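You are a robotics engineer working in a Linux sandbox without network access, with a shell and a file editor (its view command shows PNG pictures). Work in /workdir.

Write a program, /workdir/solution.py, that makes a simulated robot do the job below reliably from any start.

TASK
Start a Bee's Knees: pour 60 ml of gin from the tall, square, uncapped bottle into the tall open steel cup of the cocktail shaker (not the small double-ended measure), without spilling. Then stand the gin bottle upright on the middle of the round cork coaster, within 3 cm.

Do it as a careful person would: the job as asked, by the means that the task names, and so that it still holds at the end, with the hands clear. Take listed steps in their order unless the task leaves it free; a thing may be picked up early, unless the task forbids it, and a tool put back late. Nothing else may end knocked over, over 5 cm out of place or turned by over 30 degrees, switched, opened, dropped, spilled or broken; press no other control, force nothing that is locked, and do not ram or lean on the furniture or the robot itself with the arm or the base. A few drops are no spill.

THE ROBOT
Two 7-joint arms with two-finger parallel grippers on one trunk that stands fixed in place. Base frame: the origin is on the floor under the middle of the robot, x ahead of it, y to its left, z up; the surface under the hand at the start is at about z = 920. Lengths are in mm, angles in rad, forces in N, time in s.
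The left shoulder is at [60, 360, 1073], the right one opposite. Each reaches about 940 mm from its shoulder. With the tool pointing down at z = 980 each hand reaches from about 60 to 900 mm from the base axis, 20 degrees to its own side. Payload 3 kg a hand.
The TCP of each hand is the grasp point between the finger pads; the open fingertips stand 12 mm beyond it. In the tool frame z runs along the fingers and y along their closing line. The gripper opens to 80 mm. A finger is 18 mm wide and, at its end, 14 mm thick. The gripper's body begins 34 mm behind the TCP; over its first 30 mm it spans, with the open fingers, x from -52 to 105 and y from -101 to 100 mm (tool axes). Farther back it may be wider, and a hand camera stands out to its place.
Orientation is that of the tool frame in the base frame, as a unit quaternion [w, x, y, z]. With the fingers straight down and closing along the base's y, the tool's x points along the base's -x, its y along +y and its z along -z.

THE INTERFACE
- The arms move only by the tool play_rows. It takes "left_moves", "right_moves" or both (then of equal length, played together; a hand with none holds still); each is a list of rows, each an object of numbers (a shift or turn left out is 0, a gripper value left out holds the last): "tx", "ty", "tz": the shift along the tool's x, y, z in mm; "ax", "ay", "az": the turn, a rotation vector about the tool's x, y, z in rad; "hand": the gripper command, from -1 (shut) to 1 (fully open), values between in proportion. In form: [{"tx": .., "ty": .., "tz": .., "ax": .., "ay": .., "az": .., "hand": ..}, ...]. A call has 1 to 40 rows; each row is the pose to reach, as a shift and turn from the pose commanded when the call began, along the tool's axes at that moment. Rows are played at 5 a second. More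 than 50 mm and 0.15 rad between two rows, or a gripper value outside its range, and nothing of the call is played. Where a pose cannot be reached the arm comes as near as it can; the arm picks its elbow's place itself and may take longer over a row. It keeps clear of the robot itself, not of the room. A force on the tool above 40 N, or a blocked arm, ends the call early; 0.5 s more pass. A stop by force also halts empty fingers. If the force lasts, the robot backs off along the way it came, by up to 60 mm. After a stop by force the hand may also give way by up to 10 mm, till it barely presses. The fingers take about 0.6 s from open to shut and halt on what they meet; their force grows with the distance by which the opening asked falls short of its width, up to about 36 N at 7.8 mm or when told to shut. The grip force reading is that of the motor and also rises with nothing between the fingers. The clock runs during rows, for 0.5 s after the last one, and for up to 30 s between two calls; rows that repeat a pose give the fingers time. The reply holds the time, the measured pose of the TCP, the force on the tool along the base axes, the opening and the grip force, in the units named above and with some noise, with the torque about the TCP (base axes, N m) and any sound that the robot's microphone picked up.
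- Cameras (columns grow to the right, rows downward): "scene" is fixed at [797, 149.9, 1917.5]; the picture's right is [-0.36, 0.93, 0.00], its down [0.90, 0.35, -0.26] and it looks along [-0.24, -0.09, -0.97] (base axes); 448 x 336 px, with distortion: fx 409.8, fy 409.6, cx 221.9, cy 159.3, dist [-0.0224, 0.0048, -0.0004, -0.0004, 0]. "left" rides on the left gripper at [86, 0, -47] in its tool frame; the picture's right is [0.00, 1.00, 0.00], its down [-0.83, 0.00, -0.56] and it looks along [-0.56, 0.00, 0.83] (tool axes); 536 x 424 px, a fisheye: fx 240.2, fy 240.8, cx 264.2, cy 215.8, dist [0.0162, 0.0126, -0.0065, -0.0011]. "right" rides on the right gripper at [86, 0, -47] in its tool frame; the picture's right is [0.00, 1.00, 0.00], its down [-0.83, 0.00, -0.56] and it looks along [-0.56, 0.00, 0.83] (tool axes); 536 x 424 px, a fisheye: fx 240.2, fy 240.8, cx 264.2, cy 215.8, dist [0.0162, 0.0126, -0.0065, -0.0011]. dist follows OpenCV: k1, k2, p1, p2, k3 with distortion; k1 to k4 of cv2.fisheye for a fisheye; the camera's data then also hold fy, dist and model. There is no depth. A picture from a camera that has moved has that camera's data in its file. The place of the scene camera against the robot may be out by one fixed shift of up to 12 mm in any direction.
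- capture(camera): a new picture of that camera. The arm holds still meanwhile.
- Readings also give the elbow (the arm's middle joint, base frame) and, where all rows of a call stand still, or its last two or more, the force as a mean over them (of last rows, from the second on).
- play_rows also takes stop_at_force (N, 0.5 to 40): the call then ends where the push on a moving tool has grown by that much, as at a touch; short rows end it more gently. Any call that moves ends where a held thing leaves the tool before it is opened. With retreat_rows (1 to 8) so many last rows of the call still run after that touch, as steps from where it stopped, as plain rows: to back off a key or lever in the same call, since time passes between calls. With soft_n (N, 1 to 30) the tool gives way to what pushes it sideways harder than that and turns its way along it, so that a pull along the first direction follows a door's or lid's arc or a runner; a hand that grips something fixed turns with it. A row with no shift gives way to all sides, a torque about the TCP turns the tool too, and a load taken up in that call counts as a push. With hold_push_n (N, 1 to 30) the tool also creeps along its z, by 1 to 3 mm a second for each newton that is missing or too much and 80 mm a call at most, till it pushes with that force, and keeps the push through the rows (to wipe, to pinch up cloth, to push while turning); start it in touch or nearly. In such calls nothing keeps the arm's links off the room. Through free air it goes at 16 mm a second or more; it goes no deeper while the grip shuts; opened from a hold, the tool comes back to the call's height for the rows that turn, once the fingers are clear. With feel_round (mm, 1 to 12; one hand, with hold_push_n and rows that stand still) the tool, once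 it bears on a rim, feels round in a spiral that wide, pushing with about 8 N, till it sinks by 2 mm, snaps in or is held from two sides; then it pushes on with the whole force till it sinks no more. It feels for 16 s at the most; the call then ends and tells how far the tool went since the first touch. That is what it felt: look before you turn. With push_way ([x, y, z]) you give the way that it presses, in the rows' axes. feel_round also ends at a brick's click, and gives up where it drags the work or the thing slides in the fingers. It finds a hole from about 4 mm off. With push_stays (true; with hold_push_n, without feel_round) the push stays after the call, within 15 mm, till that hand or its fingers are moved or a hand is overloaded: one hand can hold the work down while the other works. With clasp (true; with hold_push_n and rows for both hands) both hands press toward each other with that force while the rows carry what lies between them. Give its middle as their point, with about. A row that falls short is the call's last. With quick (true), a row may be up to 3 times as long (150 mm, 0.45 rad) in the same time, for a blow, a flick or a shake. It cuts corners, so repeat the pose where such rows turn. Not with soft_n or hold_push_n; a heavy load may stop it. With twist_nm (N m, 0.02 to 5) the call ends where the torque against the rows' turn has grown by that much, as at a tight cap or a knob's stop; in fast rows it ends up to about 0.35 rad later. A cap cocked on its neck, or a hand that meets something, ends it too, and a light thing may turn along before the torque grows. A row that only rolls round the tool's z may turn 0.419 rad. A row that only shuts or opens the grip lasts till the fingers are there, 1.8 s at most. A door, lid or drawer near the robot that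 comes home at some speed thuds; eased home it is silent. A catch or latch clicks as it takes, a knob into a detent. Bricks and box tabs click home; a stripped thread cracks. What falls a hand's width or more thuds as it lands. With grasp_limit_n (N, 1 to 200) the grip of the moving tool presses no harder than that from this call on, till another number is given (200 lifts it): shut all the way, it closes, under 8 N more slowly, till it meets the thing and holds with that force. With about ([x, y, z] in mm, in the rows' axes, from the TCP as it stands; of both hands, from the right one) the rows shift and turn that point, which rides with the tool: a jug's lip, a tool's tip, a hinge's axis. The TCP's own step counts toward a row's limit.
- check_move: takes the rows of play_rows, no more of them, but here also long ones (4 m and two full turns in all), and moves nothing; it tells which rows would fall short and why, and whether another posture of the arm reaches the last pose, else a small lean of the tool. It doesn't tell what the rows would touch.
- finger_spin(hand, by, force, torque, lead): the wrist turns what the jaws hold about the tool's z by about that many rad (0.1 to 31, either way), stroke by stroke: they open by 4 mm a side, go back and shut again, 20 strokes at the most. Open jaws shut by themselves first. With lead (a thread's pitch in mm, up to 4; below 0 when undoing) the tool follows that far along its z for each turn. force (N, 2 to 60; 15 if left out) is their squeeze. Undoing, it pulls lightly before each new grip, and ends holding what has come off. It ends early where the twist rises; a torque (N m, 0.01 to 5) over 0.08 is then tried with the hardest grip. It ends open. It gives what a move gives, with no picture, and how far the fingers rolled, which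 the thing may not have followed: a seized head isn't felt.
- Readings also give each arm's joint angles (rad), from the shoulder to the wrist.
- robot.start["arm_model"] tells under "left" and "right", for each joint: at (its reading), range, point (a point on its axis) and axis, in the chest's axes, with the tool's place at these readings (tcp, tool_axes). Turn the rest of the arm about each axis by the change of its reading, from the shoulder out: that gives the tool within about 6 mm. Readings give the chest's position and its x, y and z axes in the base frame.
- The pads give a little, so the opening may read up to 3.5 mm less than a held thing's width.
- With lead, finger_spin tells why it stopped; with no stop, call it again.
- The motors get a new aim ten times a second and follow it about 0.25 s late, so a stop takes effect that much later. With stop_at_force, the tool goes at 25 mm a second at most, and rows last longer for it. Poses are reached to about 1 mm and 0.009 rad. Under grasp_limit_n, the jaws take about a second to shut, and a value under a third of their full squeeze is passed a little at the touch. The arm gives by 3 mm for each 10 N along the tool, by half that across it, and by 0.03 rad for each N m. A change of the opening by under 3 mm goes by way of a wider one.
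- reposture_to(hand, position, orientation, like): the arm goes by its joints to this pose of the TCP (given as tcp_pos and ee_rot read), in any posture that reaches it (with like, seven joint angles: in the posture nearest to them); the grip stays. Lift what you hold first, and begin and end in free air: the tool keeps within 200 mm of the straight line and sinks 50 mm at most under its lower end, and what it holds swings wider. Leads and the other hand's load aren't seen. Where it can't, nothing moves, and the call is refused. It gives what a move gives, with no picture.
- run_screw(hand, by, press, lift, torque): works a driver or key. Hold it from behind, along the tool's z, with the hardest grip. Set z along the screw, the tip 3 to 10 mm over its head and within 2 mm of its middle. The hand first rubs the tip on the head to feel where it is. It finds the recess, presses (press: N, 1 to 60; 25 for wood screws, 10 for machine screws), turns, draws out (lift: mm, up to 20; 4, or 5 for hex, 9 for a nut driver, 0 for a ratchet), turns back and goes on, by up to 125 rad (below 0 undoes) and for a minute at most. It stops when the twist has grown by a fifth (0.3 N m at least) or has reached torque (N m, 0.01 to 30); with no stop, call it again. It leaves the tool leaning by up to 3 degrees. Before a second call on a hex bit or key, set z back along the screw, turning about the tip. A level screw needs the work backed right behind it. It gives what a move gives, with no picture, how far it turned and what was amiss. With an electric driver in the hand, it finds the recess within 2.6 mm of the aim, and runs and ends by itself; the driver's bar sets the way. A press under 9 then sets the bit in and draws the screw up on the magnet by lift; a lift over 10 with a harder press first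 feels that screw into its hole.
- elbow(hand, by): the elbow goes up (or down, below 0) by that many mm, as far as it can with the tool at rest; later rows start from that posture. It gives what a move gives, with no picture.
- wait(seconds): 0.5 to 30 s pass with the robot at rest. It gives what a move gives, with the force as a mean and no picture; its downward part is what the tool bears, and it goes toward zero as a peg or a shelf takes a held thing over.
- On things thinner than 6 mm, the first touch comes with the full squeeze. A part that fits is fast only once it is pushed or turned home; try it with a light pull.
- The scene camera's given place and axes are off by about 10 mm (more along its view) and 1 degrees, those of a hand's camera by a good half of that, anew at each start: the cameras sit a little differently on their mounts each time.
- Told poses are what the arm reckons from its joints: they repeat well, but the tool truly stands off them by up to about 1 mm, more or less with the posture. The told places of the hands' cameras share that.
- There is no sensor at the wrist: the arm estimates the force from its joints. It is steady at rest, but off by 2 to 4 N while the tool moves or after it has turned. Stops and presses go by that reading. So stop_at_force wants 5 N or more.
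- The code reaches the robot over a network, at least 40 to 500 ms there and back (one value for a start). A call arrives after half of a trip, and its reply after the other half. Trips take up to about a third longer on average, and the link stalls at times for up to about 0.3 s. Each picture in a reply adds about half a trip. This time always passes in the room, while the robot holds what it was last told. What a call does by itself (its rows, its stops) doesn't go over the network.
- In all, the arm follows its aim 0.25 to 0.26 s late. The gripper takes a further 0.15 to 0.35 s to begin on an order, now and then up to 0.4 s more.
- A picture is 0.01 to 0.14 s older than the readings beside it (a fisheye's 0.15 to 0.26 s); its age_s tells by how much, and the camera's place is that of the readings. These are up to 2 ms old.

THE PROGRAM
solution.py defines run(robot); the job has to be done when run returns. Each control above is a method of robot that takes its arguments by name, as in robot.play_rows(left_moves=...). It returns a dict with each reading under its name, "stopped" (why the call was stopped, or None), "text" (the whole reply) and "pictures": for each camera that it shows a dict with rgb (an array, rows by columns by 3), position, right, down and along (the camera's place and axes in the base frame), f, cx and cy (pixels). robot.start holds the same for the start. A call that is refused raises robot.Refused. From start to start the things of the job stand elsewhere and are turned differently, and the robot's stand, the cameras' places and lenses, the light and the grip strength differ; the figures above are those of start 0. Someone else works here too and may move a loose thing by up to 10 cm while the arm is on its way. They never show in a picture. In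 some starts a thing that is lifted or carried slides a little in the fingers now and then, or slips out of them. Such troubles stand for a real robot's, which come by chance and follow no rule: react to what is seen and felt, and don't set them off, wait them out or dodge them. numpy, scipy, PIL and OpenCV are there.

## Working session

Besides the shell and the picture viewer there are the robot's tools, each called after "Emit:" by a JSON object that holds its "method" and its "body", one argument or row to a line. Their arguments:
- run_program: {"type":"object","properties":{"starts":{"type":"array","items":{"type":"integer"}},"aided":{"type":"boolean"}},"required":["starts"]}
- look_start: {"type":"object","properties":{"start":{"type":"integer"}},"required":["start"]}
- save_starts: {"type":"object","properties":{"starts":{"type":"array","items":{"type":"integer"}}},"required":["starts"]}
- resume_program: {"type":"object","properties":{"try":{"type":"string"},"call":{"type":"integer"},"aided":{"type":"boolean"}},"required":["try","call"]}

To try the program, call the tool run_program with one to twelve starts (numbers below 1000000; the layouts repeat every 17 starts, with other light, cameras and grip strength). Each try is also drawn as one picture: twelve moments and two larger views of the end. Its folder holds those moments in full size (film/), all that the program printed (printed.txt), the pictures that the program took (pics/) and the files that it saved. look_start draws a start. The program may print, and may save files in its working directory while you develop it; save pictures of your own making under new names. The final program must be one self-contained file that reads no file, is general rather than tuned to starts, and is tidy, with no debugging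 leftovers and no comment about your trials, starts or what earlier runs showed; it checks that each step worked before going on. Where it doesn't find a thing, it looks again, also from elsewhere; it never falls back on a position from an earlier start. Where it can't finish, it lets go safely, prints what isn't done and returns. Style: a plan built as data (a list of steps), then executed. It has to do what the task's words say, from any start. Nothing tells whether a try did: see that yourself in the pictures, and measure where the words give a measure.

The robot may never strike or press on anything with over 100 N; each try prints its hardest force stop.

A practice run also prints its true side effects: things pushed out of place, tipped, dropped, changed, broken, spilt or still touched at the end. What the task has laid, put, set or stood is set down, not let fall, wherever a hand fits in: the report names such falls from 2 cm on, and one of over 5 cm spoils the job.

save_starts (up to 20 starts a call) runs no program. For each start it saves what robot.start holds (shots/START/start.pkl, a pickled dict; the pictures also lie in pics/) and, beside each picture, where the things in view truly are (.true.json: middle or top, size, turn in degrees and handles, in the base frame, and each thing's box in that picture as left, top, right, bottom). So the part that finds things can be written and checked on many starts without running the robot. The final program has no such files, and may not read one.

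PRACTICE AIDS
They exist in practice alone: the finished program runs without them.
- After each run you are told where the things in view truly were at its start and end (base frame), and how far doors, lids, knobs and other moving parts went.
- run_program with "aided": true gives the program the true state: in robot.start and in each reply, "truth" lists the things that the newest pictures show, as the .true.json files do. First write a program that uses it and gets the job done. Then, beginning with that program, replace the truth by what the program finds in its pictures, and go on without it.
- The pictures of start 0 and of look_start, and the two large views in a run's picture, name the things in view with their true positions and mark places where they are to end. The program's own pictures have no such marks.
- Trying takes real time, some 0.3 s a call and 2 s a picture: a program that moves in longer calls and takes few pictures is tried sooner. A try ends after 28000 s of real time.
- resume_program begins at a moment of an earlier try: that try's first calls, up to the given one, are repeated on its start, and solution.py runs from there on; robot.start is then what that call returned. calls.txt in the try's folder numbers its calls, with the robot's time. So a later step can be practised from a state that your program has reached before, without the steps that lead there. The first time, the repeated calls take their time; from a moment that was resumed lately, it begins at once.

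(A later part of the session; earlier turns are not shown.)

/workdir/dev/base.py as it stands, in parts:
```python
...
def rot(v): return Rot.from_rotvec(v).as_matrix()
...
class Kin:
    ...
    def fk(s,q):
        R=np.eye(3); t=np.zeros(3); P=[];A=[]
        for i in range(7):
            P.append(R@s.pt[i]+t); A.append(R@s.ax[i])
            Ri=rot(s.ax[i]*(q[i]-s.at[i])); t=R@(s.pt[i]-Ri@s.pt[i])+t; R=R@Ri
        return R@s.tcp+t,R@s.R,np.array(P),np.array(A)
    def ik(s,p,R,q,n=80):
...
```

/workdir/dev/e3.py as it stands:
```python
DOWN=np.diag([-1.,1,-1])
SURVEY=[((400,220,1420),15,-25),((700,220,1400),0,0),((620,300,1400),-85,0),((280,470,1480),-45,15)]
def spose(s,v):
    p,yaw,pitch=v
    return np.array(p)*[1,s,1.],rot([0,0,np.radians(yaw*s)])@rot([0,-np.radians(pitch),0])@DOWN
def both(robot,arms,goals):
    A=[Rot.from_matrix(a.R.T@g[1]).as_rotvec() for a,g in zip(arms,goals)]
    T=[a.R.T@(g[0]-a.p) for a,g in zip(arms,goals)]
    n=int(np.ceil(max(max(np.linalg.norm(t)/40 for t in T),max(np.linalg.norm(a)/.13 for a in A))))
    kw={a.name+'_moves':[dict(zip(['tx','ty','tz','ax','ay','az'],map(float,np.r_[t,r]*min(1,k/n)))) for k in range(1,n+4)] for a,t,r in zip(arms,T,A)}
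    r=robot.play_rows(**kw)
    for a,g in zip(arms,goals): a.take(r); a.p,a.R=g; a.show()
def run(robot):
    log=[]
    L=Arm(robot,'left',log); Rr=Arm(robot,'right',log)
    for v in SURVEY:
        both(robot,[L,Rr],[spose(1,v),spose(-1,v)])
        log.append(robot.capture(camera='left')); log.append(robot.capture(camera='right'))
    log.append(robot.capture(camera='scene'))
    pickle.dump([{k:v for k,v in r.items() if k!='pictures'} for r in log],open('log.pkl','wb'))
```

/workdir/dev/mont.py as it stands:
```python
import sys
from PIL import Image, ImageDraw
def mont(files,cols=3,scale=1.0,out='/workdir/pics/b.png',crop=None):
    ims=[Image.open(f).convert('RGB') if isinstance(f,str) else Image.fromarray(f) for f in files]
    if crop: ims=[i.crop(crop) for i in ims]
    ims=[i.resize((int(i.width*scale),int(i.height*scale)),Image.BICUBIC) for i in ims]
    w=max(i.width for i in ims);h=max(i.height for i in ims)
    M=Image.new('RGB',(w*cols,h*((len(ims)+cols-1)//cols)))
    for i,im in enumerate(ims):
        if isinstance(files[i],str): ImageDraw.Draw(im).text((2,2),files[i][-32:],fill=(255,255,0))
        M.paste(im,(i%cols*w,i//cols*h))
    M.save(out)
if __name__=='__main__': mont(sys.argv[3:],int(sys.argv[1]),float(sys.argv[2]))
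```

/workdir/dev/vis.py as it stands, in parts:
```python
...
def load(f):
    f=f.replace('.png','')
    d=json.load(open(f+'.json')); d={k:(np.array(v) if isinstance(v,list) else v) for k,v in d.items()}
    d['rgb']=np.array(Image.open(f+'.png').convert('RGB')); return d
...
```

View /workdir/pics/b.png

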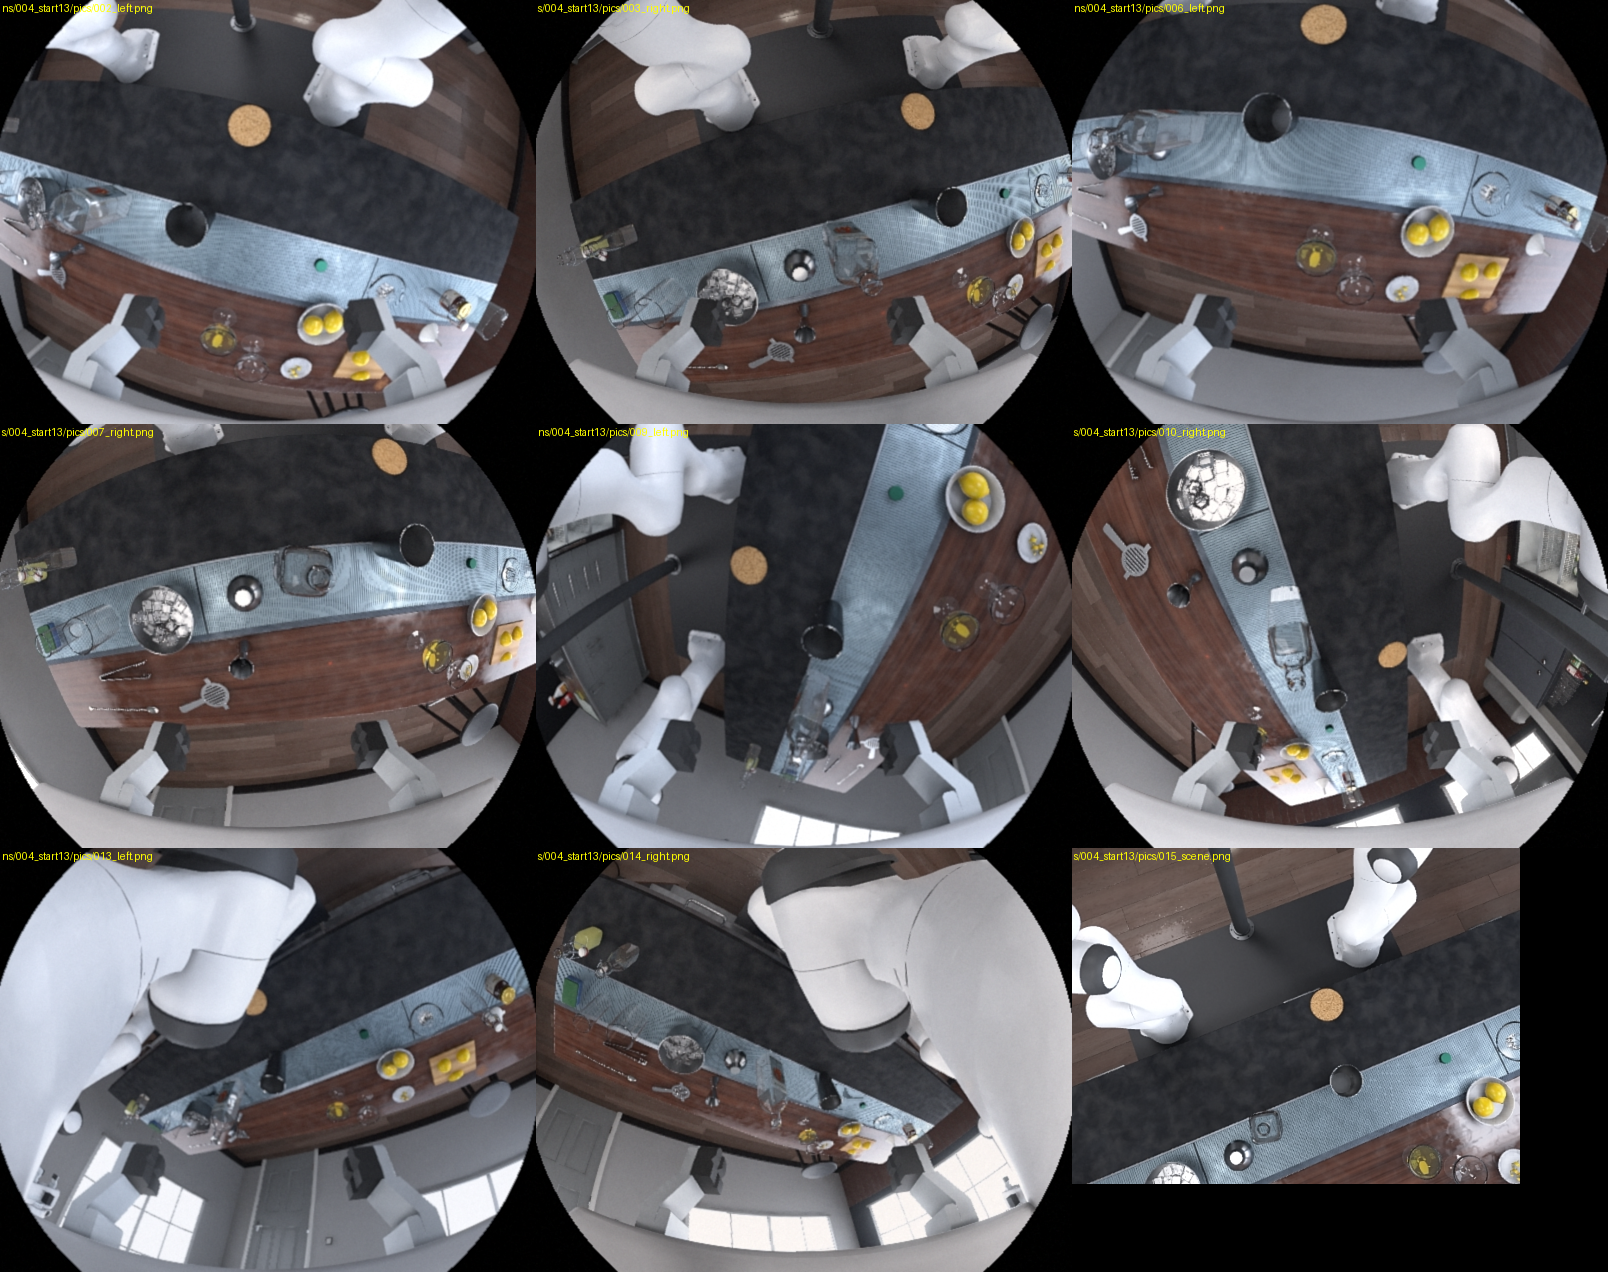

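```bash
cd /workdir/dev; cat > t3.py <<'E'
from base import *
exec(open('e3.py').read())
np.set_printoptions(linewidth=200,suppress=True,precision=2)
log=pickle.load(open('../runs/004_start13/log.pkl','rb'))
print([l for l in log[6]['text'].split('\n') if 'short' in l or 'reach' in l], log[6]['stopped'], [k for k in log[6] if k not in log[0]])
for nm,s in [('left',1),('right',-1)]:
    K=Kin(log[0]['arm_model'][nm],np.array(log[0]['chest position'])); q=K.at
    for v in [((400,220,1400),15,-25),((560,260,1370),-85,-10),((770,200,1370),-180,-35),((330,620,1400),-55,20)]:
        p,R=spose(s,v); p0,R0,_,_=K.fk(q); a=Rot.from_matrix(R0.T@R).as_rotvec()
        for u in np.linspace(0,1,31):
            q=K.ik(p0+(p-p0)*u,R0@rot(a*u),q)
        print(nm,v,q,K.fk(q)[2][3],p+R@[86,0,-47])
E
python3 t3.py
```

```text
['left hand out of reach, approached as far as the arm can: row 4 (row 4: the arm is stretched; short by 9.0 mm and 0.017 rad)', 'right hand out of reach, approached as far as the arm can: row 4 (row 4: the arm is stretched; short by 9.0 mm and 0.017 rad)'] None ['left hand out of reach, approached as far as the arm can', 'right hand out of reach, approached as far as the arm can', "left joints allow a turn about the tool's z of", "right joints allow a turn about the tool's z of"]
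left ((400, 220, 1400), 15, -25) [ 0.08 -0.15  0.13  1.34  0.29  2.33  0.63] [  91.3   347.03 1397.71] [ 343.9   204.97 1478.94]
left ((560, 260, 1370), -85, -10) [ 0.12  0.03  0.16  1.25 -0.18  1.93 -1.26] [ 147.53  336.4  1386.64] [ 553.33  336.24 1431.22]
left ((770, 200, 1370), -180, -35) [ 0.05  0.31  0.27  1.11 -0.27  1.15 -2.82] [ 230.93  328.82 1349.42] [ 813.49  200.   1457.83]
left ((330, 620, 1400), -55, 20) [-0.49 -0.38 -0.33  1.6   0.24  1.96 -1.67] [   7.21  362.13 1395.17] [ 274.43  699.37 1414.75]
right ((400, 220, 1400), 15, -25) [ 0.18 -0.15  0.04  1.34  0.28  2.32  0.64] [  91.94 -350.56 1397.78] [ 343.9  -204.97 1478.94]
right ((560, 260, 1370), -85, -10) [ 0.21  0.03  0.06  1.25 -0.18  1.93 -1.26] [ 147.32 -335.79 1386.66] [ 553.33 -336.24 1431.22]
right ((770, 200, 1370), -180, -35) [ 0.13  0.31  0.17  1.11 -0.23  1.14 -2.84] [ 229.41 -324.02 1349.78] [ 813.49 -200.   1457.83]
right ((330, 620, 1400), -55, 20) [-0.39 -0.4  -0.4   1.6   0.21  1.95 -1.64] [  -0.58 -369.78 1393.67] [ 274.43 -699.37 1414.75]
```

```bash
cd /workdir; sed -i 's/^SURVEY=.*/SURVEY=[((400,220,1400),15,-25),((560,260,1370),-85,-10),((770,200,1370),-179,-35),((330,620,1400),-55,20)]/; s/; a.show()$//' dev/e3.py; cat dev/base.py dev/e3.py > solution.py
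```

```text
(no output)
```

Emit:
{"method": "run_program", "body": {
  "starts": [17,18,19,20,21,23,25,27],
  "aided": true
}}

```text
start 17: the program ran to its end; ended at 20 s after 13 calls; force stops 0; side effects: none; picture: runs/005_start17/film.png
truly, at the start (base frame, mm): gin bottle middle [808.0, 172.0, 1072.0], turned 30.0 degrees; cocktail shaker middle [654.0, 225.0, 995.0], turned -29.0 degrees; coaster middle [714.0, -38.0, 923.0], turned 74.0 degrees; jigger middle [565.0, 385.0, 978.0], turned -90.0 degrees; coupe glass middle [435.0, -205.0, 979.0], turned -90.0 degrees; cocktail glass middle [506.0, -106.0, 979.0], turned -90.0 degrees; shaker lid middle [703.0, 360.0, 956.0], turned -90.0 degrees
truly, at the end (base frame, mm): gin bottle middle [808.0, 172.0, 1072.0], turned 30.0 degrees; cocktail shaker middle [654.0, 225.0, 995.0], turned -29.0 degrees; coaster middle [714.0, -38.0, 923.0], turned 74.0 degrees

start 18: the program ran to its end; ended at 22 s after 13 calls; force stops 0; side effects: none; picture: runs/005_start18/film.png
truly, at the start (base frame, mm): gin bottle middle [368.0, -12.0, 1072.0], turned -17.0 degrees; cocktail shaker middle [314.0, -133.0, 995.0], turned -142.0 degrees; coaster middle [479.0, 136.0, 923.0], turned -116.0 degrees; ice cube middle [543.0, -400.0, 986.0], turned 129.0 degrees; ice cube middle [518.0, -416.0, 986.0], turned 55.0 degrees; shaker lid middle [547.0, -260.0, 956.0], turned 90.0 degrees; ice cube middle [542.0, -432.0, 986.0], turned 157.0 degrees; ice cube middle [584.0, -434.0, 984.0], turned -175.0 degrees; ice cube middle [572.0, -417.0, 961.0], turned -59.0 degrees; jigger middle [685.0, -285.0, 978.0], turned 90.0 degrees; ice cube middle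 [557.0, -479.0, 986.0], turned -92.0 degrees; ice cube middle [605.0, -418.0, 962.0], turned -87.0 degrees; ice cube middle [511.0, -452.0, 961.0], turned -93.0 degrees; ice cube middle [590.0, -466.0, 976.0], turned -130.0 degrees; ice cube middle [563.0, -452.0, 961.0], turned -102.0 degrees; ice cube middle [536.0, -461.0, 961.0], turned -7.0 degrees
truly, at the end (base frame, mm): gin bottle middle [368.0, -12.0, 1072.0], turned -17.0 degrees; cocktail shaker middle [314.0, -133.0, 995.0], turned -142.0 degrees; coaster middle [479.0, 136.0, 923.0], turned -116.0 degrees; honey syrup bottle lever middle [360.0, -739.0, 1072.0], turned to 25.0 degrees (shut 0.0, open 135.0); honey syrup bottle bail middle [369.0, -748.0, 1050.0], turned to 160.2 degrees (shut 0.0, open 170.0); honey syrup bottle stopper middle [379.0, -757.0, 1034.0], turned to -63.8 degrees (shut 0.0, open 180.0); empty swing-top bottle stopper middle [545.0, 795.0, 1113.0], turned to -0.0 degrees (shut 0.0, open 180.0); empty swing-top bottle bail middle [545.0, 795.0, 1093.0], turned to -0.0 degrees (shut 0.0, open 170.0); honey syrup bottle middle [350.0, -730.0, 1014.0], turned 90.0 degrees; lemon juice bottle bail middle [355.0, -848.0, 1047.0], turned to 168.1 degrees (shut 0.0, open 170.0); empty swing-top bottle lever middle [537.0, 795.0, 1068.0], turned to -0.0 degrees (shut 0.0, open 135.0); lemon juice bottle stopper middle [358.0, -835.0, 1029.0], turned to -157.3 degrees (shut 0.0, open 180.0)
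truly, parts that move: honey syrup bottle stopper turns from 0 (shut) to 180 (open) degrees: -63.8 at the start, -63.8 to -63.8 on the way, -63.8 at the end; empty swing-top bottle stopper turns from 0 (shut) to 180 (open) degrees: -0 at the start, -0 to -0 on the way, -0 at the end; empty swing-top bottle bail turns from 0 (shut) to 170 (open) degrees: -0 at the start, -0 to -0 on the way, -0 at the end; empty swing-top bottle lever turns from 0 (shut) to 135 (open) degrees: -0 at the start, -0 to -0 on the way, -0 at the end; lemon juice bottle stopper turns from 0 (shut) to 180 (open) degrees: -157.3 at the start, -157.3 to -157.3 on the way, -157.3 at the end; honey syrup bottle lever turns from 0 (shut) to 135 (open) degrees: 25 at the start, 25 to 25 on the way, 25 at the end; honey syrup bottle bail turns from 0 (shut) to 170 (open) degrees: 160.2 at the start, 160.2 to 160.2 on the way, 160.2 at the end; lemon juice bottle bail turns from 0 (shut) to 170 (open) degrees: 168.1 at the start, 168.1 to 168.1 on the way, 168.1 at the end

start 19: the program ran to its end; ended at 16 s after 13 calls; force stops 0; side effects: none; picture: runs/005_start19/film.png
truly, at the start (base frame, mm): gin bottle middle [674.0, -171.0, 1072.0], turned -143.0 degrees; cocktail shaker middle [823.0, 151.0, 995.0], turned -171.0 degrees; coaster middle [932.0, -249.0, 923.0], turned -101.0 degrees; coupe glass middle [435.0, -305.0, 979.0], turned -90.0 degrees; cocktail glass middle [506.0, -206.0, 979.0], turned -90.0 degrees; lemon middle [562.0, -445.0, 951.0]; lemon middle [585.0, -494.0, 953.0]; lemon dish middle [570.0, -470.0, 939.0], turned -90.0 degrees; gin bottle cap middle [730.0, -410.0, 929.0], turned -90.0 degrees; lemon twist middle [376.0, -467.0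, 932.0], turned -90.0 degrees; garnish dish middle [375.0, -460.0, 929.0], turned -90.0 degrees; lemon twist middle [360.0, -452.0, 932.0], turned -90.0 degrees
truly, at the end (base frame, mm): gin bottle middle [674.0, -171.0, 1072.0], turned -143.0 degrees; cocktail shaker middle [823.0, 151.0, 995.0], turned -171.0 degrees; coaster middle [932.0, -249.0, 923.0], turned -101.0 degrees

start 20: the program ran to its end; ended at 15 s after 13 calls; force stops 0; side effects: none; picture: runs/005_start20/film.png
truly, at the start (base frame, mm): gin bottle middle [736.0, -45.0, 1072.0], turned 2.0 degrees; cocktail shaker middle [445.0, -168.0, 995.0], turned 89.0 degrees; coaster middle [524.0, 165.0, 923.0], turned -164.0 degrees
truly, at the end (base frame, mm): gin bottle middle [736.0, -45.0, 1072.0], turned 2.0 degrees; cocktail shaker middle [445.0, -168.0, 995.0], turned 89.0 degrees; coaster middle [524.0, 165.0, 923.0], turned -164.0 degrees

start 21: the program ran to its end; ended at 17 s after 13 calls; force stops 0; side effects: none; picture: runs/005_start21/film.png
truly, at the start (base frame, mm): gin bottle middle [631.0, -184.0, 1072.0], turned 101.0 degrees; cocktail shaker middle [463.0, -323.0, 995.0], turned -4.0 degrees; coaster middle [355.0, 318.0, 923.0], turned -142.0 degrees; shaker lid middle [647.0, -360.0, 956.0], turned 90.0 degrees; ice cube middle [643.0, -500.0, 986.0], turned 129.0 degrees; ice cube middle [618.0, -516.0, 986.0], turned 55.0 degrees; ice cube middle [642.0, -532.0, 986.0], turned 157.0 degrees; ice cube middle [684.0, -534.0, 984.0], turned -175.0 degrees; ice cube middle [672.0, -518.0, 961.0], turned -59.0 degrees; ice cube middle [611.0, -552.0, 961.0], turned -93.0 degrees; ice cube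 middle [656.0, -579.0, 986.0], turned -92.0 degrees; jigger middle [785.0, -385.0, 978.0], turned 90.0 degrees; ice cube middle [705.0, -518.0, 962.0], turned -87.0 degrees
truly, at the end (base frame, mm): gin bottle middle [631.0, -184.0, 1072.0], turned 101.0 degrees; cocktail shaker middle [463.0, -323.0, 995.0], turned -4.0 degrees; coaster middle [355.0, 318.0, 923.0], turned -142.0 degrees; honey syrup bottle lever middle [460.0, -839.0, 1072.0], turned to 25.0 degrees (shut 0.0, open 135.0); empty swing-top bottle stopper middle [645.0, 695.0, 1113.0], turned to -0.0 degrees (shut 0.0, open 180.0); honey syrup bottle bail middle [468.0, -848.0, 1050.0], turned to 160.2 degrees (shut 0.0, open 170.0); empty swing-top bottle bail middle [645.0, 695.0, 1093.0], turned to -0.0 degrees (shut 0.0, open 170.0)
truly, parts that move: honey syrup bottle lever turns from 0 (shut) to 135 (open) degrees: 25 at the start, 25 to 25 on the way, 25 at the end; empty swing-top bottle stopper turns from 0 (shut) to 180 (open) degrees: -0 at the start, -0 to -0 on the way, -0 at the end; honey syrup bottle bail turns from 0 (shut) to 170 (open) degrees: 160.2 at the start, 160.2 to 160.2 on the way, 160.2 at the end; empty swing-top bottle bail turns from 0 (shut) to 170 (open) degrees: -0 at the start, -0 to -0 on the way, -0 at the end

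start 23: the program ran to its end; ended at 17 s after 13 calls; force stops 0; side effects: none; picture: runs/005_start23/film.png
truly, at the start (base frame, mm): gin bottle middle [407.0, -65.0, 1072.0], turned 111.0 degrees; cocktail shaker middle [872.0, 201.0, 995.0], turned -9.0 degrees; coaster middle [873.0, -207.0, 923.0], turned 159.0 degrees; cocktail glass middle [456.0, -206.0, 979.0], turned -90.0 degrees; coupe glass middle [385.0, -305.0, 979.0], turned -90.0 degrees; jigger middle [515.0, 285.0, 978.0], turned -90.0 degrees; lemon middle [511.0, -445.0, 951.0]; lemon middle [534.0, -494.0, 953.0]; gin bottle cap middle [680.0, -410.0, 929.0], turned -90.0 degrees; lemon dish middle [520.0, -470.0, 939.0], turned -90.0 degrees; shaker lid middle [653.0, 260.0, 956.0], turned -90.0 degrees
truly, at the end (base frame, mm): gin bottle middle [407.0, -65.0, 1072.0], turned 111.0 degrees; cocktail shaker middle [872.0, 201.0, 995.0], turned -9.0 degrees; coaster middle [873.0, -207.0, 923.0], turned 159.0 degrees

start 25: the program ran to its end; ended at 20 s after 13 calls; force stops 0; side effects: none; picture: runs/005_start25/film.png
truly, at the start (base frame, mm): gin bottle middle [837.0, -160.0, 1072.0], turned 149.0 degrees; cocktail shaker middle [671.0, -201.0, 995.0], turned 31.0 degrees; coaster middle [600.0, 251.0, 923.0], turned -131.0 degrees
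truly, at the end (base frame, mm): gin bottle middle [837.0, -160.0, 1072.0], turned 149.0 degrees; cocktail shaker middle [671.0, -201.0, 995.0], turned 31.0 degrees; coaster middle [600.0, 251.0, 923.0], turned -131.0 degrees

start 27: the program ran to its end; ended at 17 s after 13 calls; force stops 0; side effects: none; picture: runs/005_start27/film.png
truly, at the start (base frame, mm): gin bottle middle [518.0, -24.0, 1072.0], turned -104.0 degrees; cocktail shaker middle [976.0, 237.0, 995.0], turned -173.0 degrees; coaster middle [746.0, -190.0, 923.0], turned -63.0 degrees; cocktail glass middle [556.0, -206.0, 979.0], turned -90.0 degrees; coupe glass middle [485.0, -305.0, 979.0], turned -90.0 degrees; jigger middle [615.0, 285.0, 978.0], turned -90.0 degrees
truly, at the end (base frame, mm): gin bottle middle [518.0, -24.0, 1072.0], turned -104.0 degrees; cocktail shaker middle [976.0, 237.0, 995.0], turned -173.0 degrees; coaster middle [746.0, -190.0, 923.0], turned -63.0 degrees
```

```bash
cd /workdir; ls runs; python3 dev/mont.py 3 1 $(ls runs/*_start23/pics/*.png | tail -9)
```

```text
002_start7
003_start16
004_start13
005_start17
005_start18
005_start19
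005_start20
005_start21
005_start23
005_start25
005_start27
```

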